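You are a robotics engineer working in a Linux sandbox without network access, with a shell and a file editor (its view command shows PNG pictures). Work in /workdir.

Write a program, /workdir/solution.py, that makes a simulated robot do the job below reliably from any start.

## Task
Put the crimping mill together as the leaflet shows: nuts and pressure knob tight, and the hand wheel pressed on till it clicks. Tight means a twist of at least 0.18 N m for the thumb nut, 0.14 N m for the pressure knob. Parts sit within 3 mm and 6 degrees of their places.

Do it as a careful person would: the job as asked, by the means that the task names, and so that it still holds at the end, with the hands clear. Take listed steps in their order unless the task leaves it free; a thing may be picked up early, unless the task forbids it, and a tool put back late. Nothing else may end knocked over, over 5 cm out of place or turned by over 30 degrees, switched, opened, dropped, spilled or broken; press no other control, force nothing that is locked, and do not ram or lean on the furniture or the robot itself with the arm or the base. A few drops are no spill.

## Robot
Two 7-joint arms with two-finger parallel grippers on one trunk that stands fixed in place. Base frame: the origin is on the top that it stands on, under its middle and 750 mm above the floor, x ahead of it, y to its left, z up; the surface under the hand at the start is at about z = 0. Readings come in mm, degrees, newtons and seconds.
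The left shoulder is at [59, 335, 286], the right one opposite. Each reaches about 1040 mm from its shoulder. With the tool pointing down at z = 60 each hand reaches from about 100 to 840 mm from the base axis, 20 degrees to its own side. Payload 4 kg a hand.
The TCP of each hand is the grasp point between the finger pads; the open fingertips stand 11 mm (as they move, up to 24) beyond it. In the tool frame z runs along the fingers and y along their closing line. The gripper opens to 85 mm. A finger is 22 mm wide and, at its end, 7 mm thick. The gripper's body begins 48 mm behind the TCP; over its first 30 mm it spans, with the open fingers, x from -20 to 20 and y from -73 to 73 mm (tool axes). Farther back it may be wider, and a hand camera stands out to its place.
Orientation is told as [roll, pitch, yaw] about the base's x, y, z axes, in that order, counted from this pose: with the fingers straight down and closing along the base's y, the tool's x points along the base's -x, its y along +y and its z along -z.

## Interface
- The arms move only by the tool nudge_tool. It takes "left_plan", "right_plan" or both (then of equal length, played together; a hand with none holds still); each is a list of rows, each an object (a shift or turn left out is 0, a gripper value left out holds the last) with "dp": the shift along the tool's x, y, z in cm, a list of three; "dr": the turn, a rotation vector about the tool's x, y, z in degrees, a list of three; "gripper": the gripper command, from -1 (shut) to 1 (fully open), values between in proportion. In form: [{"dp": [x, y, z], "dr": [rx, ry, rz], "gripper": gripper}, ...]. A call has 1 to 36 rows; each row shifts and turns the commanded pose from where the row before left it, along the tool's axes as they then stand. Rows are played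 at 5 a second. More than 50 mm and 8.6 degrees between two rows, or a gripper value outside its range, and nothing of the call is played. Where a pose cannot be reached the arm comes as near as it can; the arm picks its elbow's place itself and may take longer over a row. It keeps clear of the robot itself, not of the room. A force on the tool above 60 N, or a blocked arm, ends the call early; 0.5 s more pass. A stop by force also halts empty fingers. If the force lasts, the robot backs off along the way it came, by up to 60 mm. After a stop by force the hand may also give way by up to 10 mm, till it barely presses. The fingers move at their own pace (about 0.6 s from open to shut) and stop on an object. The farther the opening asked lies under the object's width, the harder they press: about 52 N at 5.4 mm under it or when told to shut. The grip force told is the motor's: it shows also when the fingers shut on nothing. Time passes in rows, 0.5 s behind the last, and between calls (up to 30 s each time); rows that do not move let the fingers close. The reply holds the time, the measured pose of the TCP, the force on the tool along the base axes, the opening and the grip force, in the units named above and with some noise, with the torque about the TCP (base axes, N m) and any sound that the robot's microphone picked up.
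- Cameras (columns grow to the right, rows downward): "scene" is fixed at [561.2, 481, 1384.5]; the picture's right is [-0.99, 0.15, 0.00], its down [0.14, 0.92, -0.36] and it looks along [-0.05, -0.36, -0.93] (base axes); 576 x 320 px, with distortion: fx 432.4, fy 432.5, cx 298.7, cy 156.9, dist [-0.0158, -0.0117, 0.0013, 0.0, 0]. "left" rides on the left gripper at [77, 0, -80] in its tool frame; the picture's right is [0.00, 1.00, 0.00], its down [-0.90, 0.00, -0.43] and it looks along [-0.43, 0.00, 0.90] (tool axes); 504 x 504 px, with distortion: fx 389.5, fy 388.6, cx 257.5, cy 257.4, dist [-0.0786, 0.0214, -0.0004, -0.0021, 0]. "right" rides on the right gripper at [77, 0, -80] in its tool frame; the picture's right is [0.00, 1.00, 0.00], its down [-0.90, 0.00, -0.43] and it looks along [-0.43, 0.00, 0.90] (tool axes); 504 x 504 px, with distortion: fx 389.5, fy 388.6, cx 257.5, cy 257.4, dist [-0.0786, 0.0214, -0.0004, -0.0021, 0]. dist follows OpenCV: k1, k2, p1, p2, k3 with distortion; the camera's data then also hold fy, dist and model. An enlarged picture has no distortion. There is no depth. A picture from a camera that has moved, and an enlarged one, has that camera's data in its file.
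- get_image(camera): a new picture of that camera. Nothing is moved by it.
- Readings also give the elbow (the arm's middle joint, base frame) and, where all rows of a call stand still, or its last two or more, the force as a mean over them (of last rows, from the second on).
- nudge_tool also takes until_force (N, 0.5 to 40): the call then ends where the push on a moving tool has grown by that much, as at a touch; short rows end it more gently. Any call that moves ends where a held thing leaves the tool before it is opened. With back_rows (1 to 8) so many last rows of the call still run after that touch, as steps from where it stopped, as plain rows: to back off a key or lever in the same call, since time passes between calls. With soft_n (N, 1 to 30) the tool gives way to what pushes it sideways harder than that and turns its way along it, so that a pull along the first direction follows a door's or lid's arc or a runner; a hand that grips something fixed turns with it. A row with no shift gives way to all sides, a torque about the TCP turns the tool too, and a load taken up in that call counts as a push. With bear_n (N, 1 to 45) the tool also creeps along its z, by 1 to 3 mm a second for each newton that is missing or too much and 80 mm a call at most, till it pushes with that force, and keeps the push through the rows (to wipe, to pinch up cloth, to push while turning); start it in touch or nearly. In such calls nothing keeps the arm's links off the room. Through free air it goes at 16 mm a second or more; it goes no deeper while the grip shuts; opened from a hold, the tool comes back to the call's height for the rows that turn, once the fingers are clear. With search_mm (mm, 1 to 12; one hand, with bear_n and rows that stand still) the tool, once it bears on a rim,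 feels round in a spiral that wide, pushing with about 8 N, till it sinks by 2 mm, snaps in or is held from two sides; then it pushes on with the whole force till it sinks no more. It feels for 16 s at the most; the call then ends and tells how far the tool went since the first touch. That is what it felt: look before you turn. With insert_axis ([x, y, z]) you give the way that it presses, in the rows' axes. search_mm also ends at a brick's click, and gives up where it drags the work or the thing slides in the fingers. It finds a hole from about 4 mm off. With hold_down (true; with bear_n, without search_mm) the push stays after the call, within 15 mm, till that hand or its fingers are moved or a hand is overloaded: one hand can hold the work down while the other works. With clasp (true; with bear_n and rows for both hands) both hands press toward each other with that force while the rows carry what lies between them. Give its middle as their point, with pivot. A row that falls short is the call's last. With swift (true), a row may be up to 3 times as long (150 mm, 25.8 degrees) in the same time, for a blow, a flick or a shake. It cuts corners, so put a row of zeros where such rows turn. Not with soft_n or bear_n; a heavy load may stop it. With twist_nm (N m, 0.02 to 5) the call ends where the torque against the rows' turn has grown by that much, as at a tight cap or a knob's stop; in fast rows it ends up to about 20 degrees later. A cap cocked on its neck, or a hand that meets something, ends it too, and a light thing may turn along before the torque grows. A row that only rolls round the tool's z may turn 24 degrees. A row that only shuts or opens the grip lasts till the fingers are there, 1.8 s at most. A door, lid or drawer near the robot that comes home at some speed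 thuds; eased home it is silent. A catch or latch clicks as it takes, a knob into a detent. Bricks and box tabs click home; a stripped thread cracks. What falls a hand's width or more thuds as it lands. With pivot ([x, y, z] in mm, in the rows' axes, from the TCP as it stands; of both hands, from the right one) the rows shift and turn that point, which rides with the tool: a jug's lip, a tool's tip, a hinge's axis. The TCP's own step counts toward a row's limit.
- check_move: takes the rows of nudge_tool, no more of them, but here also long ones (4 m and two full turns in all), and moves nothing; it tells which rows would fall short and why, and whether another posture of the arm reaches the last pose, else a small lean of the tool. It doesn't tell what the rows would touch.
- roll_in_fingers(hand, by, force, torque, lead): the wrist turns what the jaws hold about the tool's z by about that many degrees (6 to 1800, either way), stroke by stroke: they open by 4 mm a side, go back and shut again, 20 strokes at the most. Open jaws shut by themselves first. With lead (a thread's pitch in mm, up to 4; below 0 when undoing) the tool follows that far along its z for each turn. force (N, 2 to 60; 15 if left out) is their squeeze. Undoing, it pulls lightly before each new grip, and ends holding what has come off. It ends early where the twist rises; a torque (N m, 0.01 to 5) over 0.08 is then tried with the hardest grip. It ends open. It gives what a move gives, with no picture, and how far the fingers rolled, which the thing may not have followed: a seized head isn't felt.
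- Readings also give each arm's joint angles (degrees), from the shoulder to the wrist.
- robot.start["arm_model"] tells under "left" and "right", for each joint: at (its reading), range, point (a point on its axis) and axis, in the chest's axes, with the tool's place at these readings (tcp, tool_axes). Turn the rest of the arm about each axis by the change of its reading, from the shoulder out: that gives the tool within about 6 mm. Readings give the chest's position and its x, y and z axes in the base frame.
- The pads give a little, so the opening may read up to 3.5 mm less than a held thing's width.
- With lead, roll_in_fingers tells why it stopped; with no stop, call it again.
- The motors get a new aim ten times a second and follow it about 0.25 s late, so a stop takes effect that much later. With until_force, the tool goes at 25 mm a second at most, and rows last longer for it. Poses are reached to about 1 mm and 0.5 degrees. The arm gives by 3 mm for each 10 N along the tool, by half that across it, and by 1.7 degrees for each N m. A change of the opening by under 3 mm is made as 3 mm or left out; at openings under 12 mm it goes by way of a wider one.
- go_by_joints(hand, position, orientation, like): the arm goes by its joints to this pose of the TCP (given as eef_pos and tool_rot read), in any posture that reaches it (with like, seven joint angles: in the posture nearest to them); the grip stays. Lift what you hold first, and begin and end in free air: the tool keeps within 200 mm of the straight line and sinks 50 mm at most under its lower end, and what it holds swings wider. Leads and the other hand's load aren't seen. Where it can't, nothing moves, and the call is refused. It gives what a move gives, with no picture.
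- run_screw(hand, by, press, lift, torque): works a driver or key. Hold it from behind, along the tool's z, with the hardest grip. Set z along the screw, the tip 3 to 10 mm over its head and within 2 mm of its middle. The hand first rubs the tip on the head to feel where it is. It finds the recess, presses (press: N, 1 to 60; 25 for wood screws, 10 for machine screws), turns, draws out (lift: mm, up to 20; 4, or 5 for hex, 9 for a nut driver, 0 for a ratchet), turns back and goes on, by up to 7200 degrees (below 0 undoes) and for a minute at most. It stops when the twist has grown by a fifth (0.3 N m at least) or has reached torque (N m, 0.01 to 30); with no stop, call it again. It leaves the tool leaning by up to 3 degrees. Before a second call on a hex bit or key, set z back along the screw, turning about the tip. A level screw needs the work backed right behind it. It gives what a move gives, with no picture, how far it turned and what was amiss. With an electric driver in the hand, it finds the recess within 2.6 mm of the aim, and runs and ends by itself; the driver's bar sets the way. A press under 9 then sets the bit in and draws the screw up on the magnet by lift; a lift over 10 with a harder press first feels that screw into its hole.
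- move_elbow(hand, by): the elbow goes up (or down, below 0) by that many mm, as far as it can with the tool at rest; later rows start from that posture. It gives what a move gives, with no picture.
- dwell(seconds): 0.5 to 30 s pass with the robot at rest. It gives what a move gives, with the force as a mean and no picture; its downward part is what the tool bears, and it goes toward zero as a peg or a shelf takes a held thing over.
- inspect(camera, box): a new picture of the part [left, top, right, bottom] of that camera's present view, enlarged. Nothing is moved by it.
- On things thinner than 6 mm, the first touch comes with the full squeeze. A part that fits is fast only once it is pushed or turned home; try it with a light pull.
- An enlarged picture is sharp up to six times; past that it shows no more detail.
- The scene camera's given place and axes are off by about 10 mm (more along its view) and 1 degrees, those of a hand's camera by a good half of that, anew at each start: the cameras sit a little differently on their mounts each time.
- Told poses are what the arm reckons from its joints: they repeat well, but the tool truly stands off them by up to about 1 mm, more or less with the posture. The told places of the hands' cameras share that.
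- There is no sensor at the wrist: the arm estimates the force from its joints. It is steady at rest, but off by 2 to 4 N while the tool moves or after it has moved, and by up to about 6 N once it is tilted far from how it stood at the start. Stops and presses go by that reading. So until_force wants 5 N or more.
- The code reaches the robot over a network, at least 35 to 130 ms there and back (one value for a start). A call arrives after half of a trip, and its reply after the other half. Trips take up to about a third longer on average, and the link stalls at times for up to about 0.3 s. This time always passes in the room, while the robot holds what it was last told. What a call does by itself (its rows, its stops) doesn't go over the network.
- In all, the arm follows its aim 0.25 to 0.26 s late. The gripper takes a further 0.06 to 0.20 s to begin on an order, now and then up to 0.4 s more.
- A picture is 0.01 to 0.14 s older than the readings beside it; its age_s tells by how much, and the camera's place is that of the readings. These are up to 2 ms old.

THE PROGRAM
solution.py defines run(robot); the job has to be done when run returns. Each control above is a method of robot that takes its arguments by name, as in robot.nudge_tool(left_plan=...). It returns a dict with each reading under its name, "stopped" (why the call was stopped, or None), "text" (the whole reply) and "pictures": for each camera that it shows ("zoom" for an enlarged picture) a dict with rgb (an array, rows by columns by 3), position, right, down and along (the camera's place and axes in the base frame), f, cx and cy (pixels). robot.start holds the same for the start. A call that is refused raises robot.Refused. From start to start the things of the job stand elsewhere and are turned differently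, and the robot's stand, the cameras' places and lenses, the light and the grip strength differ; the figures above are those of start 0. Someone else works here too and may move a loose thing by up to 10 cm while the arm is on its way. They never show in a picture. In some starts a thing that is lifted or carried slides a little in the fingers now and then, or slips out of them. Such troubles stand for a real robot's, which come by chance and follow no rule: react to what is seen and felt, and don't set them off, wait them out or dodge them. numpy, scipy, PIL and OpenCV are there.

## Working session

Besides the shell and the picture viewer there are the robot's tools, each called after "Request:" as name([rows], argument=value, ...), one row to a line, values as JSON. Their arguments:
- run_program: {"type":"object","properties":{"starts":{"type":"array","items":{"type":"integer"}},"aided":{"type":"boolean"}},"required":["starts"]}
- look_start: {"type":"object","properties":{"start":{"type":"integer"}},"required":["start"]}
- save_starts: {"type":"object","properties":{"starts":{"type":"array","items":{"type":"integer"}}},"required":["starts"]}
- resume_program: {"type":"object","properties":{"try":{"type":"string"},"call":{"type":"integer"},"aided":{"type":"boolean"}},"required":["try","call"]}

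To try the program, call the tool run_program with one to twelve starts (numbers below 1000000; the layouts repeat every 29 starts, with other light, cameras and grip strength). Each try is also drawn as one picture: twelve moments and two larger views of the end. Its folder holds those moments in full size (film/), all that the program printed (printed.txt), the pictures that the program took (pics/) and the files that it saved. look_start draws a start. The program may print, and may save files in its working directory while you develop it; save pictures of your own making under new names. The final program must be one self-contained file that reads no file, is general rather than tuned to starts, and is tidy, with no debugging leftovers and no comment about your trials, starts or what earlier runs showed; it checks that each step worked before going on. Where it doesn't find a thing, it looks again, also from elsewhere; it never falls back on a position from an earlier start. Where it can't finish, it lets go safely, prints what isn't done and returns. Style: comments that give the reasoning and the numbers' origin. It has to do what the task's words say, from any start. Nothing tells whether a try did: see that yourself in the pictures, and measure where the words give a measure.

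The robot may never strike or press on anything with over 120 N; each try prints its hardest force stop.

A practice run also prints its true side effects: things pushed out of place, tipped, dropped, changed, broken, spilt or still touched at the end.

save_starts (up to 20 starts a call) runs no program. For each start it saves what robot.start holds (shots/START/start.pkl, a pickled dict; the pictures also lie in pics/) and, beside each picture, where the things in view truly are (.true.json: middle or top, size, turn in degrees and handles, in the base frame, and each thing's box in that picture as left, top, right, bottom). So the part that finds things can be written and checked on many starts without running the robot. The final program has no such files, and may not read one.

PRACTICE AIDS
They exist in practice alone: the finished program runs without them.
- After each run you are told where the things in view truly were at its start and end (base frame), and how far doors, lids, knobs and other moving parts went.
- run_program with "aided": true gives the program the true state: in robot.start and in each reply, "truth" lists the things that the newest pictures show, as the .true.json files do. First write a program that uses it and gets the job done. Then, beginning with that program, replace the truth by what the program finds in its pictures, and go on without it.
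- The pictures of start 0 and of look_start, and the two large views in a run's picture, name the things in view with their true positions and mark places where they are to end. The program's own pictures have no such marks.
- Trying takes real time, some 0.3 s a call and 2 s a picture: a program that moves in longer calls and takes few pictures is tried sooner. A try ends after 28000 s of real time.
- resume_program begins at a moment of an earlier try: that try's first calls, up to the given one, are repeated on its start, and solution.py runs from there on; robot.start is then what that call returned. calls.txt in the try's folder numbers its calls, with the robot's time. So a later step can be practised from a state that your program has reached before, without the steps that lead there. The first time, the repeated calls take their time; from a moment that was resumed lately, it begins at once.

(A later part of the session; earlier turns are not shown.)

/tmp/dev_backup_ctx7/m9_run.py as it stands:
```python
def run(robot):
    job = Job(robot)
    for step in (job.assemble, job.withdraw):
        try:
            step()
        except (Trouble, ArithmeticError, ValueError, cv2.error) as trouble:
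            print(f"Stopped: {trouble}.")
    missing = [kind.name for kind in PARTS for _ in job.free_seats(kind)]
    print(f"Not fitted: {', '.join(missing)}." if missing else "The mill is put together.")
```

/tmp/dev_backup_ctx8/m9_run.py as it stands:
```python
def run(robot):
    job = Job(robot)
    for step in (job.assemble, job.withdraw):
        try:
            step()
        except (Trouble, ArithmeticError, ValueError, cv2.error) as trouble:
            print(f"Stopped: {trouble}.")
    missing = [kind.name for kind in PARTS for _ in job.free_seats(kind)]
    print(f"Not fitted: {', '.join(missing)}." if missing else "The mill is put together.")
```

```bash
cd /workdir; grep '^!!' runs/027_start2/log.txt | cut -c1-150 | uniq -c; grep '^!!' runs/027_start4/log.txt | cut -c1-150 | uniq -c;  grep '^!!' runs/027_start19/log.txt | cut -c1-150 | uniq -c; sed -n '/== thumb nut at call 1040/,/== thumb nut at call 1056/p' runs/027_start2/log.txt | cut -c1-250
```

```text
      1 !! Trying again: the right hand was stopped on its way: stopped in row 19 (right hand): the force on the tool passed its limit at 89 N (the readings a
      1 !! Trying again: the yoke isn't seen where it lay.
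      1 !! Trying again: the right hand was stopped on its way: stopped in row 24 (right hand): the force on the tool passed its limit at 70 N (the readings a
      6 !! Trying again: the fingers met something on their way down to the thumb nut.
      1 !! Stopped: the fingers met something on their way down to the thumb nut
      1 !! missing ['thumb nut', 'pressure knob', 'hand wheel'] 1988.3 2960
      1 !! Trying again: the fingers met something on their way down to the paper guide.
      1 !! Trying again: the right hand stays 49 mm and 2 degrees short of its goal.
      1 !! Trying again: the pressure bar stops 3.1 mm short of its seat.
      1 !! Trying again: the right hand stays 73 mm and 12 degrees short of its goal.
      1 !! Trying again: the right hand stays 85 mm and 8 degrees short of its goal.
      1 !! Trying again: the right hand stays 86 mm and 8 degrees short of its goal.
      2 !! Trying again: the right hand stays 85 mm and 8 degrees short of its goal.
      1 !! Trying again: the right hand stays 86 mm and 8 degrees short of its goal.
      1 !! Stopped: the right hand stays 87 mm and 8 degrees short of its goal
      1 !! missing ['pressure knob', 'hand wheel'] 2258.1 3586
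      1 !! Trying again: the paper guide isn't seen at its seat.
      6 !! Trying again: no paper guide is seen anywhere.
      1 !! Stopped: no paper guide is seen anywhere
      1 !! missing ['paper guide', 'low bearing', 'low bearing', 'lower roller', 'middle bearing', 'middle bearing', 'upper roller', 'top bearing', 'top beari
== thumb nut at call 1040 t 1803.7 real 2780 cpu 638
      #1041 t=1809.4 real=4.5 nudge_ r n=21  p=[419.2, -595.7, 366.2] r=[-0.1, 0.2, 143.9] F=[-1.6, -0.3, -0.9] M=[0.05, -0.03, 0.12] w=85.3 g=0.1 ['stops so far: 2, the hardest at 89 N']
      #1042 t=1810.4 real=0.7 move_e r n=0 {'by': 300} p=[419.2, -595.4, 366.4] r=[-0.1, 0.2, 143.9] F=[-1.5, -0.3, -0.8] M=[0.05, -0.02, 0.11] w=85.3 g=0.1 ['right hand out of reach, approached as far as the arm can: row 1', 'stops so far: 2, the ha
      #1043 t=1814.1 real=3.0 nudge_ l n=15  p=[226.6, 338.6, 104.9] r=[-1.0, -17.9, -149.8] F=[1.3, 0.5, -0.3] M=[0.15, 0.11, -0.19] w=85.3 g=0.0 ['stops so far: 2, the hardest at 89 N']
      #1045 t=1815.5 real=1.1 nudge_ l n=3  p=[275.8, 367.5, 75.5] r=[-1.0, -18.2, -149.8] F=[0.1, -0.6, -1.6] M=[-0.06, 0.11, -0.01] w=85.3 g=0.1 ['stops so far: 2, the hardest at 89 N']
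   read thumb nut merit 0.66 at [270.7 365.1  11.4] tilt 0 moved [ 0.92  0.01  0.42  0.62 -2.96 -0.  ]
   plan thumb nut  left cost 3.5 drop 0.0 tilt 15 lean 15 hold 1.00
      #1047 t=1818.3 real=2.0 nudge_ l n=1  p=[275.7, 367.3, 75.7] r=[-1.0, -18.1, -149.8] F=[-0.1, -0.4, -1.5] M=[-0.08, 0.08, -0.01] w=34.9 g=0.1 ['stops so far: 2, the hardest at 89 N']
      #1048 t=1819.6 real=1.1 nudge_ l n=3  p=[275.4, 365.8, 70.5] r=[0.0, -15.3, -165.0] F=[0.8, 0.8, -0.8] M=[0.07, 0.13, 0.01] w=34.9 g=0.0 ['stops so far: 2, the hardest at 89 N']
      #1049 t=1822.2 real=2.3 nudge_ l n=9 {'until_force': 8} p=[275.9, 366.5, 34.3] r=[-0.1, -15.3, -165.0] F=[1.2, 0.8, 1.1] M=[-0.06, 0.18, -0.04] w=34.9 g=0.0 ['stops so far: 2, the hardest at 89 N', "stopped in row 9 (left hand): the force on th
      #1050 t=1823.4 real=1.5 nudge_ l n=3  p=[274.9, 366.4, 71.3] r=[0.0, -15.3, -165.0] F=[-0.7, -0.1, -2.3] M=[-0.1, 0.02, -0.13] w=34.9 g=0.1 ['stops so far: 2, the hardest at 89 N']
!! Trying again: the fingers met something on their way down to the thumb nut.
      #1051 t=1824.9 real=1.3 nudge_ l n=1  p=[275.0, 366.4, 71.1] r=[0.0, -15.3, -164.9] F=[-0.7, -0.2, -2.0] M=[-0.08, 0.01, -0.13] w=85.0 g=0.1 ['stops so far: 2, the hardest at 89 N']
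      #1052 t=1825.8 real=0.8 nudge_ r n=1  p=[419.3, -595.2, 366.3] r=[-0.1, 0.2, 143.9] F=[-1.5, -0.2, -0.7] M=[0.05, 0.01, 0.09] w=85.3 g=0.0 ['stops so far: 2, the hardest at 89 N']
      #1053 t=1829.3 real=2.7 nudge_ l n=14  p=[420.2, 595.2, 365.7] r=[0.0, 0.0, -143.8] F=[0.3, 0.4, -1.6] M=[-0.07, -0.17, 0.02] w=85.0 g=0.0 ['stops so far: 2, the hardest at 89 N']
      #1054 t=1830.2 real=0.7 move_e l n=0 {'by': 300} p=[420.2, 594.9, 365.5] r=[0.0, 0.0, -143.8] F=[0.1, 0.5, -1.4] M=[-0.08, -0.2, 0.03] w=85.0 g=0.0 ['left hand out of reach, approached as far as the arm can: row 1', 'stops so far: 2, the hardes
      #1055 t=1835.4 real=4.0 nudge_ r n=21  p=[444.5, 42.4, 310.1] r=[2.7, 29.9, 140.5] F=[-1.9, -0.9, -1.7] M=[-0.02, -0.19, 0.22] w=85.3 g=0.1 ['stops so far: 2, the hardest at 89 N']
   frame True sup 0.82 n 126 moved [-0.05  0.02  0.11  0.   -0.01 -0.  ]
== thumb nut at call 1056 t 1835.4 real 2810 cpu 640
```

```bash
cd /workdir/dev; export OMP_NUM_THREADS=1; python3 t3.py 0 1 13 | sed 's/np.float64//g'; cat /tmp/t2.out
```

```text
== layout 0
   high viewpoints 166
   frame [433.47 -97.15] heading -22 [(1.5), (-0.1)] 1s
   feed  r1.6; deliv r0.8; paper r2.5; paper r5.6[0: 35>35 h0.6]; low b r0.9; low b r0.8; lower r1.0; middl r1.5; middl r2.6; upper r0.6; top b r1.2; top b r1.3; press r0.5; yoke r0.5; thumb r1.4; thumb l5.7[0: 35>35 h1.0]; press l5.4[5: 30>25 h1.0]; hand  r4.6[1: 22>15 h0.8] 6s
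== layout 1
   high viewpoints 145
   frame [445.17 -22.89] heading 99 [(-0.2), (3.5)] 1s
   feed  l0.9; deliv l0.4; paper r0.7; paper r6.9[67: 47>20 h0.4]; low b r1.1; low b r2.1; lower r1.2; middl r0.7; middl r0.5; upper r1.3; top b r1.2; top b r1.6; press l0.8; yoke l1.1; thumb l0.5; thumb l3.9[0: 15>15 h1.0]; press l0.9; hand  l2.0 7s
== layout 13
   high viewpoints 105
   frame [530.14  -2.16] heading 5 [(0.2), (2.5)] 1s
   feed  l0.8; deliv l0.8; paper r0.8; paper PARK l22.0[90: 0>0 h0.6]; paper PARK l10.1[90: 55>35 h0.3]; paper l0.3; low b r1.1; low b r0.7; lower r1.0; middl r0.5; middl r0.8; upper r0.8; top b r1.4; top b r2.8; press l0.7; yoke l0.7; thumb l0.8; thumb l1.5; press l0.7; hand  l2.5 19s
10 ['roller tray'] missing ['feed table', 'delivery table', 'pressure bar', 'yoke', 'thumb nut', 'pressure knob', 'hand wheel'] bad [] 39s
13 ['yoke tray', 'roller tray'] missing [] bad [] 124s
15 ['roller tray'] missing ['feed table', 'delivery table', 'lower roller', 'pressure bar', 'yoke', 'thumb nut', 'pressure knob', 'hand wheel'] bad [] 36s
Traceback (most recent call last):
  File "/workdir/dev/t2.py", line 6, in <module>
    r=R(); r.start=pickle.load(open(f'../shots/{n}/start.pkl','rb')); job=Job(r); job.frame=Thing(FRAME,S['frame'])
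                                                                                                        ~^^^^^^^^^
KeyError: 'frame'
```

```bash
cd /workdir/dev; ls -la; wc -l m*.py; cat build.py
```

```text
total 6300
drwxr-xr-x 2 agent agent    4096 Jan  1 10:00 .
drwxr-xr-x 7 agent agent    4096 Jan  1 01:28 ..
-rw-r--r-- 1 agent agent     214 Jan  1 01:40 build.py
-rw-r--r-- 1 agent agent     512 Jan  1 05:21 crops.py
-rw-r--r-- 1 agent agent    2948 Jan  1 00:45 dims.py
-rw-r--r-- 1 agent agent    4014 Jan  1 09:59 dv.py
-rw-r--r-- 1 agent agent     379 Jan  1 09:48 ed.py
-rw-r--r-- 1 agent agent 6210140 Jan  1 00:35 leaflet.png
-rw-r--r-- 1 agent agent   11880 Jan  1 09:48 m0_geom.py
-rw-r--r-- 1 agent agent   17903 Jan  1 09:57 m1_parts.py
-rw-r--r-- 1 agent agent    9391 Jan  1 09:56 m2_fit.py
-rw-r--r-- 1 agent agent   15658 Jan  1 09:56 m3_arm.py
-rw-r--r-- 1 agent agent    7238 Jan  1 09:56 m4_plan.py
-rw-r--r-- 1 agent agent   12240 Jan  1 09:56 m5_find.py
-rw-r--r-- 1 agent agent   17955 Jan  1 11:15 m6_room.py
-rw-r--r-- 1 agent agent   29391 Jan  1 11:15 m7_job.py
-rw-r--r-- 1 agent agent     400 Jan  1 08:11 m9_run.py
-rw-r--r-- 1 agent agent     598 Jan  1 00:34 mosaic.py
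-rw-r--r-- 1 agent agent     293 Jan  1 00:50 mount3.pkl
-rw-r--r-- 1 agent agent    4633 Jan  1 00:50 pm.py
-rw-r--r-- 1 agent agent    1127 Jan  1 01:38 seeds3.pkl
-rw-r--r-- 1 agent agent     460 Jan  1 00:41 sheet.py
-rw-r--r-- 1 agent agent     486 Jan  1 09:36 t.py
-rw-r--r-- 1 agent agent    1474 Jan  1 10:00 t2.py
-rw-r--r-- 1 agent agent    2448 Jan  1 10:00 t3.py
-rw-r--r-- 1 agent agent    2297 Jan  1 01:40 truth3.pkl
-rw-r--r-- 1 agent agent    2597 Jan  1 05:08 x_col.py
-rw-r--r-- 1 agent agent    1817 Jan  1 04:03 x_exp.py
-rw-r--r-- 1 agent agent    8034 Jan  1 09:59 x_log.py
-rw-r--r-- 1 agent agent     139 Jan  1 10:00 x_res.py
-rw-r--r-- 1 agent agent      84 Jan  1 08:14 x_run.py
-rw-r--r-- 1 agent agent    2335 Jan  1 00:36 xlib.py
   271 m0_geom.py
   356 m1_parts.py
   165 m2_fit.py
   294 m3_arm.py
   150 m4_plan.py
   213 m5_find.py
   316 m6_room.py
   526 m7_job.py
     9 m9_run.py
    14 mosaic.py
  2314 total
import sys,glob,os
os.chdir('/workdir/dev')
mods=sorted(glob.glob('m[0-8]_*.py'))
tail=sys.argv[1:] or ['m9_run.py']
open('/workdir/solution.py','w').write(''.join(open(m).read() for m in mods+tail).rstrip()+'\n')
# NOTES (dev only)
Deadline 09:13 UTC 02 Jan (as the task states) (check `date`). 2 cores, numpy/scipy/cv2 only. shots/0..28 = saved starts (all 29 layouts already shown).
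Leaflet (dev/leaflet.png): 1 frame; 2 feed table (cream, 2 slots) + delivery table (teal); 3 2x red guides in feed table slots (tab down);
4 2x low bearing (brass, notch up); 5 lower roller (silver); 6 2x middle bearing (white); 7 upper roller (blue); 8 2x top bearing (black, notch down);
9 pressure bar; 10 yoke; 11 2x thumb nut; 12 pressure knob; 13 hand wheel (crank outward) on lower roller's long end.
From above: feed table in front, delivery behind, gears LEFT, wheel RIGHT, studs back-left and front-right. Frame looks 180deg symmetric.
R(tool)=Rz(yaw)Ry(pitch)Rx(roll)@diag(-1,1,-1). Arms mirrored; j7=0 when yaw=azimuth(from shoulder)+180; j7 rises with yaw for RIGHT, falls for LEFT. nudge returns no pictures; picture ~0.4s real.
```

```bash
cd /workdir/dev; cat m7_job.py
```

```text
# ---------------------------------------------------------------- the job
HOVER = 5.0     # mm before a part would engage, where it is lined up by sight
SEATED = 2.4    # mm within which a part has to be seen at its seat: the task's 3 less what sight may be off by
EASY = 6.0      # a plan that costs more has a shallow grip or a joint near its end, so a way round is weighed too
DETOUR = 3.0    # what it costs to set a part down and take it afresh
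MISHAP = 1.5    # what it adds to a hand's or a grip's cost that it has gone wrong, so that another is tried


class Job(Room):
    def __init__(self, robot):
        super().__init__(robot)
        self.mishaps = []       # the hand and the tool's pose of each grip that went wrong with the part now due

    # -------- planning
    def free_seats(self, kind):
        taken = [thing.seat[:3, 3] for thing in self.fitted() if thing.kind is kind]
        return [seat for seat in kind.seats if all(np.linalg.norm(seat[:3, 3] - place) > 10 for place in taken)]

    def seat_targets(self, kind, frame):
        return [(frame @ seat @ twin, seat @ twin) for seat in self.free_seats(kind) for twin in kind.twins]

    def spot_targets(self, kind, relief):
        """Poses for a part to rest in at three roomy places. Between the things that stand on it, there is table."""
        feet = np.vstack([carry(thing.pose, thing.kind.shape.skin) for thing in (self.frame, self.leaflet, *self.trays)])
        free = np.zeros(Relief.SIZE, np.uint8)
        cv2.fillConvexPoly(free, cv2.convexHull(Relief.cells(feet[feet[:, 2] < 20])[:, ::-1].astype(np.int32)), 1)
        free &= relief.grown[0] < TRAY_FLOOR + 2.5
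        room = cv2.distanceTransform(free, cv2.DIST_L2, 3)[::5, ::5]
        places = (5 * np.argwhere(room > kind.radius + 4) + Relief.CORNER).astype(float)
        from_frame = np.linalg.norm(places - self.frame.middle[:2], axis=1)
        worth = np.minimum(room[room > kind.radius + 4], kind.radius + 45) - from_frame / 8
        spots = []
        for place in places[np.argsort(-worth)]:
            if len(spots) < 3 and all(np.linalg.norm(place - spot) > 100 for spot in spots):
                spots.append(place)
        return [(shift(*spot, self.floor_at((*spot, 0))) @ turn(EZ, yaw) @ rest, None)
                for spot in spots for rest in kind.rests for yaw in range(0, max(180, kind.period(rest)), 30)]

    def choices(self, kind, pose, relief, extra=0.0):
        """The grips on a part, and what each hand costs in itself."""
        grips = [(faces, grip, cost + MISHAP * sum(apart(pose @ grip, tool)[1] < 25 for _, tool in self.mishaps))
                 for faces, grip, cost in grips_on(kind, pose, relief)]
        return grips, {hand: extra + MISHAP * sum(hand is other for other, _ in self.mishaps) for hand in self.hands}

    def direct_plan(self, kind, pose, relief):
        grips, hands = self.choices(kind, pose, relief)
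        for hand in hands:
            hands[hand] += np.linalg.norm(hand.pose[:2, 3] - pose[:2, 3]) / 600
            hands[hand] += self.holding_pose(hand, self.frame.pose)[0] if kind is WHEEL else 0
        return cheapest(plans_for(kind, pose, grips, self.seat_targets(kind, self.frame.pose), hands, relief))

    def sequel_plan(self, kind, pose, spots, relief):
        """How a part gets on from a pose: to its seat, or else upright to one of the spots, which counts as not easy."""
        plan = self.direct_plan(kind, pose, relief)
        if plan or kind.tilt(pose) < 5:
            return plan
        grips, hands = self.choices(kind, pose, relief, DETOUR + EASY)
        return cheapest(plans_for(kind, pose, grips, [spot for spot in spots if kind.tilt(spot[0]) < 5], hands, relief))

    def plan(self, thing):
        """How to bring a part to its seat, or else to a place from where that is easier; None if there is no way."""
        kind, pose, relief = thing.kind, self.grounded(thing.kind, thing.pose), self.relief(thing)
        best = self.direct_plan(kind, pose, relief)
        # What could roll away or topple is set down only if nothing else will do.
        if best and (best.cost < EASY + 4 * thing.set_down or kind.round_about is not None and kind is not NUT):
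            return best
        spots, (grips, hands) = self.spot_targets(kind, relief), self.choices(kind, pose, relief, DETOUR)
        ways = [cheapest(plans_for(kind, pose, grips, [spot], hands, relief)) for spot in spots]
        for plan in sorted(filter(None, ways), key=lambda plan: plan.cost):
            if best and plan.cost > best.cost:
                break
            sequel = self.sequel_plan(kind, plan.target, spots, relief)
            # With no way on from there, the part must at least come nearer to upright, or once lie more freely.
            if sequel or kind.tilt(plan.target) < kind.tilt(pose) + (-20 if thing.set_down else 20):
                plan.cost += sequel.cost if sequel else 30 + kind.tilt(plan.target) / 10
                best = plan if not best or plan.cost < best.cost else best
        return best

    def holding_pose(self, pressing_hand, frame):
        """Where the other hand holds the mill down, on the yoke's far end, while this one presses on the wheel.

        Returns (cost, pose). The wheel's hand leans outward by about 30 degrees to be clear of the yoke.
        """
        holder = self.other(pressing_hand)
        pressing = pressing_hand.links(frame @ WHEEL.seats[0] @ turn(EY, 30) @ FINGERS_DOWN)
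        poses = frame @ shift(-55, -15, YOKE_TOP + 3) @ pointing_down(12, 24) @ shift(0, 0, -finger_tip(0))
        along = poses[:, :3, :3].transpose(0, 2, 1) @ frame[:3, 0]
        gaps = np.array([np.linalg.norm(holder.links(pose)[:, None] - pressing, axis=2).min() for pose in poses])
        # Best with the camera and the lean away from the other hand, and the fingers' wide side along the yoke.
        costs = (holder.strain(poses) + beyond(-gaps, -240, -135) + 0.04 * tilt_of(poses) - 3 * along[:, 2]
                 + 0.5 * (1 + along[:, 0]) + beyond(np.abs(along[:, 1]), 0.2, 0.7))
        return costs.min(), poses[costs.argmin()]

    def choose_front(self):
        """The frame is the same from both ends, so the wheel is given the end where it is easier to press on."""
        wheel = self.find(WHEEL)[0]

        def cost(frame):
            mill = [Thing(kind, frame @ seat) for kind in (YOKE, NUT, KNOB) for seat in kind.seats]
            relief = Relief([self.stand, self.leaflet, self.frame, *self.trays, *mill])
            hands = {hand: self.holding_pose(hand, frame)[0] for hand in self.hands}
            plan = cheapest(plans_for(WHEEL, wheel.pose, grips_on(WHEEL, wheel.pose, relief),
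                                      self.seat_targets(WHEEL, frame), hands, relief))
            return plan.cost if plan else 100 + min(hands.values())

        self.move_frame(min((self.frame.pose @ twin for twin in FRAME.twins), key=cost))

    # -------- taking
    def find(self, kind):
        if self.missing(kind):
            self.seek(kind)
        return self.loose(kind)

    def close_views(self, thing, plan):
        """Two close views of a part; with a plan, the second is from where the fingers will come down."""
        field = 2 * thing.kind.radius + 40
        if not plan:
            hand = self.hand_for(thing.middle)
            self.go_over(hand, thing.middle, 220)
            first = hand.look(thing.middle, field)
            self.go_over(hand, thing.middle, 220, unlike=first)
            return [first, hand.look(thing.middle, field)]
        hand, relief, views = plan.hand, self.relief(), []
        self.make_way_for(hand)
        ready = shift(0, 0, 45) @ thing.pose @ plan.grip
        # With the tool 60 mm back the camera is right over the part, which gives 25 degrees between the two sights.
        sides = [shift(0, 0, 10) @ ready @ shift(x, y, 0) for x, y in ((-60, 0), (-30, 50), (-30, -50), (50, 0))]
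        for pose in (next((pose for pose in sides if np.isfinite(hand.strain(pose))), ready), ready):
            hand.travel(shift(0, 0, max(0, relief.lift(carry(pose, hand.outline()), 12) + 12)) @ pose, relief)
            views.append(hand.look(thing.middle, field))
        return views

    def examine(self, thing, plan):
        """Takes a part's pose afresh, and returns the plan that suits it then."""
        for _ in range(3):
            score, pose = read_part(self.close_views(thing, plan), thing.kind, thing.middle, self.floor_at(thing.middle),
                                    self.around(thing), [thing.pose])
            if score < SURE - 0.07:
                thing.lost = True
                raise Trouble(f"the {thing.kind.name} isn't seen where it lay")
            # Where sight and floor disagree, the higher one is believed, so that the finger tips touch nothing.
            thing.pose, looked = max(pose, self.grounded(thing.kind, pose), key=lambda pose: pose[2, 3]), plan and plan.hand
            plan = self.plan(thing)
            if plan and plan.hand is looked:
                return plan
        raise Trouble(f"no grip is found for the {thing.kind.name}")

    def close_on(self, hand, thing, faces, grip):
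        """Grips a part, and returns the pose that the fingers came down from."""
        goal = thing.pose @ grip
        above = shift(unit(EZ - goal[2, 1] * goal[:3, 1]) * (2 * min(thing.kind.radius, 15) + 10)) @ goal
        hand.open_to(faces.width + APPROACH_SLACK)
        hand.travel(above, self.relief())
        if hand.glide(goal, 5, until_force=8):
            if apart(hand.pose, goal)[0] > 3:
                hand.glide(above)
                raise Trouble(f"the fingers met something on their way down to the {thing.kind.name}")
            hand.glide(shift(0, 0, TIP_GAP) @ hand.aim)
        hand.open_to(0)
        width = hand.opening
        if not -4.5 < width - faces.width < 2:
            hand.open_to(max(width, faces.width) + APPROACH_SLACK)
            hand.glide(above)
            raise Trouble(f"the fingers shut to {width:.1f} mm on the {thing.kind.name}, which is {faces.width} mm wide")
        # The pads centre the part and square it with themselves.
        held = inverse(hand.pose) @ thing.pose
        axes = held @ faces.axes
        held = turned_about(held, swing(axes[:3, 1], np.sign(axes[1, 1]) * EY), axes[:3, 3])
        hand.load, hand.faces = thing, faces
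        hand.taken = hand.load_pose = shift(0, -axes[1, 3], 0) @ held
        return above

    def take(self, thing, plan):
        """Grips a part and lifts it; one that was left in its seat is drawn out the way that it went in."""
        hand, seat = plan.hand, self.seat_under(thing)
        above = self.close_on(hand, thing, plan.faces, plan.grip)
        if seat is None:
            hand.glide(above, 8)
        elif self.back_out(hand, seat):
            self.let_go(hand)
            raise Trouble(f"the {thing.kind.name} doesn't come free of the mill")

    def match_load(self, hand):
        """New views of the part in the fingers, its Fit in the tool's axes, and whether that means that it has slid."""
        thing, shape = hand.load, hand.load.kind.shape
        views = [hand.look(carry(hand.pose @ hand.load_pose, shape.middle), 2 * shape.radius + 25), hand.look()]
        tool, pads = views[0].tool, inverse(hand.taken)
        pads[:3, 3] = hand.faces.axes[:3, 3]
        others, expected = self.around(thing, tool @ hand.load_pose), tool @ hand.taken
        # The pads leave it free only to slide and turn between them, and it does so only now and then.
        firm = information_about(pads, (0.4, 0.3, 0.6, 0.5, 1.0, 0.5))
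        free = information_about(pads, (1.5, 0.3, 5.0, 0.5, 10.0, 0.5))
        best = fit_edges(shape, tool @ hand.load_pose, views, 3, firm, others, expected)
        slides = itertools.product((0, 3, 6), (0, -8, 8, -18, 18)) if best.support < 0.85 else [(0, 0)]
        starts = [shift(0, 0, -down) @ expected @ pads @ turn(EY, angle) @ inverse(pads) for down, angle in slides]
        other = max((fit_edges(shape, start, views, 3, free, others, expected) for start in starts), key=lambda fit: fit.support)
        slid = other.support > max(best.support + 0.08, 0.45)
        best = other if slid else best
        return views, Fit(inverse(tool) @ best.pose, best.support), slid

    def sight_load(self, hand):
        """Takes afresh how the part sits in the fingers. Returns the views, or None if they don't show the part."""
        views, fit, slid = self.match_load(hand)
        if slid or fit.support < 0.4:
            # Edges behind the part can pass for its own, so it is matched once more against another background.
            here = hand.aim
            hand.glide(shift(0, 0, 14) @ here, 7)
            views, fit, slid = self.match_load(hand)
            hand.glide(here, 7)
        if fit.support < 0.4:
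            return None
        hand.load_pose, hand.taken = fit.pose, fit.pose if slid else hand.taken
        return views

    # -------- letting go
    def lift_clear(self, hand):
        """Rises till the fingers have room to open fully."""
        lift = self.relief().lift(carry(hand.aim, hand_shape(85).skin), 4) + 10
        if lift > 0:
            hand.glide(shift(0, 0, max(lift, 30)) @ hand.aim, 10)
        hand.open_to(85)

    def let_go(self, hand):
        thing, hand.load = hand.load, None
        thing.pose = hand.pose @ hand.load_pose
        hand.open_to(max(hand.opening, hand.faces.width + RELEASE_SLACK))
        self.lift_clear(hand)

    def set_down(self, hand, target):
        hand.travel(shift(0, 0, 25) @ target @ inverse(hand.load_pose), self.relief())
        self.sight_load(hand)
        goal = target @ inverse(hand.load_pose)
        hand.follow(steps_between(hand.aim, shift(0, 0, 15) @ goal, 8) + steps_between(
            shift(0, 0, 15) @ goal, shift(0, 0, -2) @ goal, 3), until_force=6)
        self.let_go(hand)

    def put_back(self, hand):
        """Sets the load down where it was taken, or at a free place if that was on the frame."""
        thing = hand.load
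        targets = [thing.pose]
        if np.linalg.norm(thing.middle - self.frame.middle) < FRAME.radius:
            targets = [pose for pose, _ in self.spot_targets(thing.kind, self.relief())] or targets
        tools = np.array(targets) @ inverse(hand.load_pose)
        self.set_down(hand, targets[np.argmin(hand.strain(tools) + 0.1 * tilt_of(tools))])

    # -------- seating
    def tool_for(self, hand, seat, short):
        """The tool's pose that holds its load so many mm short of the seat."""
        return self.frame.pose @ shift(hand.load.kind.way * short) @ seat @ inverse(hand.load_pose)

    def line_up(self, hand, seat):
        """Brings the load before its seat and corrects by sight, with the load and the frame in the same pictures."""
        kind, near = hand.load.kind, False
        # The frame may have been moved, so it is looked at before the load goes down beside its posts.
        hover = self.tool_for(hand, seat, kind.entry + HOVER + 6)
        rise = STUD_TOP + 10 - carry(hover, hand.outline())[:, 2].min()
        if rise > 25 and apart(hand.pose, hover)[0] > 20 and np.isfinite(hand.strain(shift(0, 0, rise) @ hover)):
            hand.travel(shift(0, 0, rise) @ hover, self.relief())
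            if not self.sight_frame([hand.look()]):
                self.find_frame()
        for _ in range(6):
            if not near:
                hand.travel(self.tool_for(hand, seat, kind.entry + HOVER + 6), self.relief())
            views = self.sight_load(hand)
            if not views:
                raise Trouble(f"the {kind.name} isn't seen in the fingers as it was taken")
            near = self.sight_frame(views)
            if not near:
                self.find_frame()
                continue
            goal = self.tool_for(hand, seat, kind.entry + HOVER)
            distance, angle = apart(hand.pose, goal)
            if distance < 1.2 and angle < 1:
                return
            hand.glide(goal, 8)
        if not near:
            raise Trouble(f"the frame isn't seen beside the {kind.name}")

    def insert(self, hand, seat):
        """Brings the load as far into its seat as it goes freely. Where it catches, it is tried a little aside."""
        kind, way = hand.load.kind, self.frame.pose[:3, :3] @ hand.load.kind.way
        sides = [np.zeros(3)] * 2 + [0.9 * side * axis for axis in np.eye(3) if not axis @ kind.way for side in SIDES]
        for aside in sides:
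            self.line_up(hand, seat)
            fingers = carry(self.tool_for(hand, seat, 0), finger_sweep(hand.faces.width, RELEASE_SLACK))
            drop = np.clip(self.relief().lift(fingers) + TIP_GAP, 0, kind.drop)
            before, goal = (self.tool_for(hand, shift(aside) @ seat, short) for short in (kind.entry + 2, drop))
            hand.follow([before] + steps_between(before, goal, 4), until_force=8)
            # A chamfer needs a push to centre the part. The frame slides from 16 N sideways.
            for push in (10, 14, 18) if kind.way[2] else (10,):
                if (hand.pose - goal)[:3, 3] @ way > 1.2 + 1.2 * kind.tight:
                    hand.glide(goal, 2, until_force=push)
            # A part that has slid in the fingers unseen is home a little sooner; sight tells once it is let go.
            short = (hand.pose - goal)[:3, 3] @ way
            if short < max(3.0, 1.2 + 1.2 * kind.tight):
                return
            self.back_out(hand, seat)
        raise Trouble(f"the {kind.name} stops {short:.1f} mm short of its seat")

    def back_out(self, hand, seat):
        """Draws the load off its seat, too lightly to move the mill; returns why the robot stopped, or None."""
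        kind, way = hand.load.kind, self.frame.pose[:3, :3] @ hand.load.kind.way
        out = (carry(hand.aim @ hand.load_pose, kind.middle) - carry(self.frame.pose @ seat, kind.middle)) @ way
        return hand.glide(shift(way * max(kind.entry + HOVER + 6 - out, 5)) @ hand.aim, 5, until_force=12)

    def seat_under(self, thing):
        """The free seat that a part lies in or right before, turned as the part is; None if there is none."""
        kind, targets = thing.kind, self.seat_targets(thing.kind, self.frame.pose)
        for target, seat in sorted(targets, key=lambda entry: apart(entry[0], thing.pose)[1]):
            off = (thing.middle - carry(target, kind.middle)) @ self.frame.pose[:3, :3]
            if -8 < off @ kind.way < kind.entry + 30 and np.linalg.norm(np.cross(off, kind.way)) < 10:
                return seat
        return None

    def sight_seat(self, hand, thing, seat, allowed=SEATED):
        """Whether a part that was let go at its seat sits within the allowed mm of it; its pose is taken afresh."""
        kind, views = thing.kind, []
        for _ in range(3):
            if views:   # posts hide what lies between them, except from the outer side
                outward = unit(self.frame.pose[:3, :2] @ seat[:2, 3])
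                self.go_over(hand, carry(self.frame.pose @ seat, kind.middle), 200, -0.8 * outward - EZ, views[-1])
            thing.pose, thing.lost = self.frame.pose @ seat, False
            views += [hand.look(), hand.look(thing.middle, 2 * kind.radius + 25)]
            if not self.sight_frame(views[-2:]):
                self.find_frame()
                views = [hand.look()]
            home, others = self.frame.pose @ seat, self.around(thing)
            fits = [fit_edges(kind.shape, shift(0, 0, height) @ home, views, 3, (0.7, 0.7, 1.5, 3, 3, 1.5), others)
                    for height in np.arange(0, kind.entry + 4, 3)]
            merits = np.array([merit(fit, kind, views, others, whole=False) * (fit.count > 40) for fit in fits])
            # From above a height shows only faintly, so of two that match about as well the lower one is believed.
            best = np.argmax(merits - 0.015 * np.array([min(apart(home, fit.pose)[0], 6) for fit in fits]))
            thing.pose, (distance, angle) = fits[best].pose, apart(home, fits[best].pose)
            if merits[best] > SURE and distance < allowed and angle < 4:
                return True
        thing.lost = merits[best] < SURE - 0.07
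        return False

    # -------- threads and the wheel
    def take_along_axis(self, thing, seat):
        """Grips a nut or knob that stands on its thread so that the wrist can turn it; returns the hand."""
        home = self.frame.pose @ seat
        thing.pose = shift(0, 0, np.clip(thing.pose[2, 3] - home[2, 3], 0, thing.kind.tight)) @ home
        grips, hands = self.choices(thing.kind, thing.pose, self.relief(thing))
        options = [(cost + extra + hand.strain(thing.pose @ grip) + np.linalg.norm(hand.pose[:3, 3] - thing.middle) / 400,
                    hand, faces, grip) for faces, grip, cost in grips for hand, extra in hands.items()
                   if hand.can_screw(thing.pose @ grip)]
        if not options:
            raise Trouble(f"no grip is found that can turn the {thing.kind.name}")
        _, hand, faces, grip = min(options, key=lambda option: option[0])
        self.mishaps.append((hand, thing.pose @ grip))      # if it comes to another round, this grip has gone wrong
        self.make_way_for(hand)
        hand.travel(shift(0, 0, 45) @ thing.pose @ grip, self.relief())
        before = self.frame.pose
        self.sight_frame([hand.look()])
        thing.pose = self.frame.pose @ inverse(before) @ thing.pose
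        self.close_on(hand, thing, faces, grip)
        return hand

    def turn_down(self, hand, seat):
        """Turns the nut or knob in the fingers down its thread; returns whether the twist rose to what it is to get."""
        kind, (pitch, twist) = hand.load.kind, hand.load.kind.thread
        place, lowest = hand.pose[:3, 3], self.tool_for(hand, seat, 0)[2, 3]
        # The first half turn is made in one grip and under a light push, so that the thread takes.
        hand.nudge([{}] * 4 + [{"dr": [0, 0, 20]}] * 8, bear_n=6, twist_nm=twist)
        for turns in np.arange(1.5, kind.tight / pitch + 4):
            stopped = self.link.call("roll_in_fingers", hand=hand.side, by=360, force=15, torque=twist, lead=pitch)["stopped"]
            hand.aim = hand.pose
            if stopped:
                return "rose to the torque" in stopped
            # Each stroke begins where the last one ended, so the tool creeps off the axis unless it is set back.
            hand.glide(upright(hand.aim[:3, 1], -EZ, (*place[:2], max(place[2] - turns * pitch, lowest))), 4, until_force=8)
        return False

    def screw_down(self, thing, seat):
        """Makes a nut or knob tight that stands on its thread. From here on it is never lifted: the mill would come too."""
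        hand = next((hand for hand in self.hands if hand.load), None)
        if hand and (not hand.can_screw(hand.pose) or np.linalg.norm(hand.load_pose[:2, 3]) > 1.2):
            self.let_go(hand)
        for _ in range(5):
            try:
                hand = hand if hand and hand.load else self.take_along_axis(thing, seat)
                try:
                    tight = self.turn_down(hand, seat)
                finally:
                    self.let_go(hand)
                if self.sight_seat(hand, thing, seat, 2.0) and tight:
                    return
            except Trouble as trouble:
                print(f"Trying again: {trouble}.")
            if thing.lost:
                raise Trouble(f"the {thing.kind.name} isn't seen on its thread")
        raise Impasse(f"the {thing.kind.name} doesn't come tight on its seat")

    def hold_down(self, holder, pose, force):
        """Sets the shut fingers on the yoke at this pose, and presses till they feel this force."""
        holder.open_to(6)
        holder.travel(shift(0, 0, 8) @ pose, self.relief())
        holder.glide(shift(0, 0, -6) @ pose, 3, until_force=6)
        for _ in range(12):     # the arm gives by about 0.6 mm for each N
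            lacking = force - holder.reading("wrist_force")
            if np.linalg.norm(lacking) < 4 or holder.push(-lacking * min(0.5, 4 / np.linalg.norm(lacking)))["stopped"]:
                break
        if holder.reading("wrist_force")[2] < force[2] / 2:
            raise Trouble("the mill can't be held down")

    def press_on(self, hand, seat):
        """Presses the wheel till it clicks. The mill slides from 16 N, so the other hand holds it down and against that."""
        holder, way = self.other(hand), self.frame.pose[:3, 0]
        holding = 27 * EZ - 7 * way
        try:
            self.hold_down(holder, self.holding_pose(hand, self.frame.pose)[1], holding)
            for _ in range(14):     # each push adds 3 to 5 N, up to the 33 N that the wrist can give
                gave_way = (self.tool_for(hand, seat, 0) - hand.pose)[:3, 3] @ way > 7
                if "snap" in self.link.sounds or gave_way or hand.push(-4 * way)["stopped"]:
                    break
        finally:
            hand.ease(way)
            holder.ease(unit(holding))
            holder.glide(shift(0, 0, 50) @ holder.aim, 15)
            holder.go_home(self.relief())

    def fit_wheel(self, hand, seat):
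        self.link.sounds.clear()
        for _ in range(2):
            self.insert(hand, seat)
            try:
                if "snap" not in self.link.sounds:
                    self.press_on(hand, seat)
            except Trouble as trouble:
                print(f"Trying again: {trouble}.")
            if not hand.load:
                break
            # With no click it is drawn off again, unless it proves to be fast.
            if "snap" in self.link.sounds or self.back_out(hand, seat):
                self.let_go(hand)
                return
        raise Trouble("the hand wheel doesn't click")

    # -------- the steps
    def found_at_seat(self, kind):
        """A part that was let go or slipped out over its seat may be in it, or stand on its thread: (thing, seat)."""
        for thing in self.loose(kind) + self.lost(kind)[-1:] * bool(self.missing(kind)):
            seat = self.seat_under(thing)
            if seat is not None and kind is not WHEEL:
                hand = self.hand_for(thing.middle)
                self.go_over(hand, thing.middle, 200)
                if self.sight_seat(hand, thing, seat, kind.entry if kind.thread else SEATED):
                    return thing, seat
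        return None

    def bring(self, kind):
        """Brings a part into its seat: (thing, seat). On the way it may be set down, to be turned over or come nearer."""
        for _ in range(5):
            thing, plan = min(((thing, self.plan(thing)) for thing in self.find(kind)),
                              key=lambda entry: entry[1].cost if entry[1] else np.inf)
            attempt = plan and (plan.hand, thing.pose @ plan.grip)
            try:
                plan = self.examine(thing, plan)
                attempt = plan.hand, thing.pose @ plan.grip
                self.take(thing, plan)
                if plan.seat is not None:
                    self.put_in(plan.hand, plan.seat)
                    return thing, plan.seat
                self.set_down(plan.hand, plan.target)
                thing.set_down = True
            except Trouble:
                self.mishaps += [attempt] if attempt else []
                raise
        raise Trouble(f"the {kind.name} doesn't come to lie so that it can be fitted")

    def put_in(self, hand, seat):
        thing = hand.load
        if thing.kind is WHEEL:
            self.fit_wheel(hand, seat)
            return
        self.insert(hand, seat)
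        if not thing.kind.thread:
            self.let_go(hand)
            if not self.sight_seat(hand, thing, seat):
                raise Trouble(f"the {thing.kind.name} isn't seen in its seat")

    def fit(self, kind):
        thing, seat = self.found_at_seat(kind) or self.bring(kind)
        if kind.thread:
            self.screw_down(thing, seat)
        thing.seat, thing.pose, self.mishaps = seat, self.frame.pose @ seat, []

    def empty_hands(self):
        for hand in self.hands:
            hand.aim = hand.pose
            if hand.load:
                with contextlib.suppress(Trouble):
                    self.put_back(hand)
            if hand.load:
                self.let_go(hand)
            self.lift_clear(hand)

    def persist(self, step, *arguments):
        """Does a step; after a trouble the hands are emptied, the frame is looked for, and it is begun afresh."""
        for attempt in range(7):
            try:
                if attempt:
                    self.empty_hands()
                    for hand in self.hands * (attempt > 1):     # a second trouble may come from an arm's posture
                        hand.go_home(self.relief())
                    self.find_frame()
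                return step(*arguments)
            except Trouble as trouble:
                if isinstance(trouble, Impasse) or attempt == 6:
                    raise
                print(f"Trying again: {trouble}.")

    def assemble(self):
        self.persist(self.survey)
        self.persist(self.choose_front)
        for kind in PARTS:
            while self.free_seats(kind):
                self.persist(self.fit, kind)

    def withdraw(self):
        self.empty_hands()
        for hand in self.hands:
            hand.go_home(self.relief())
```

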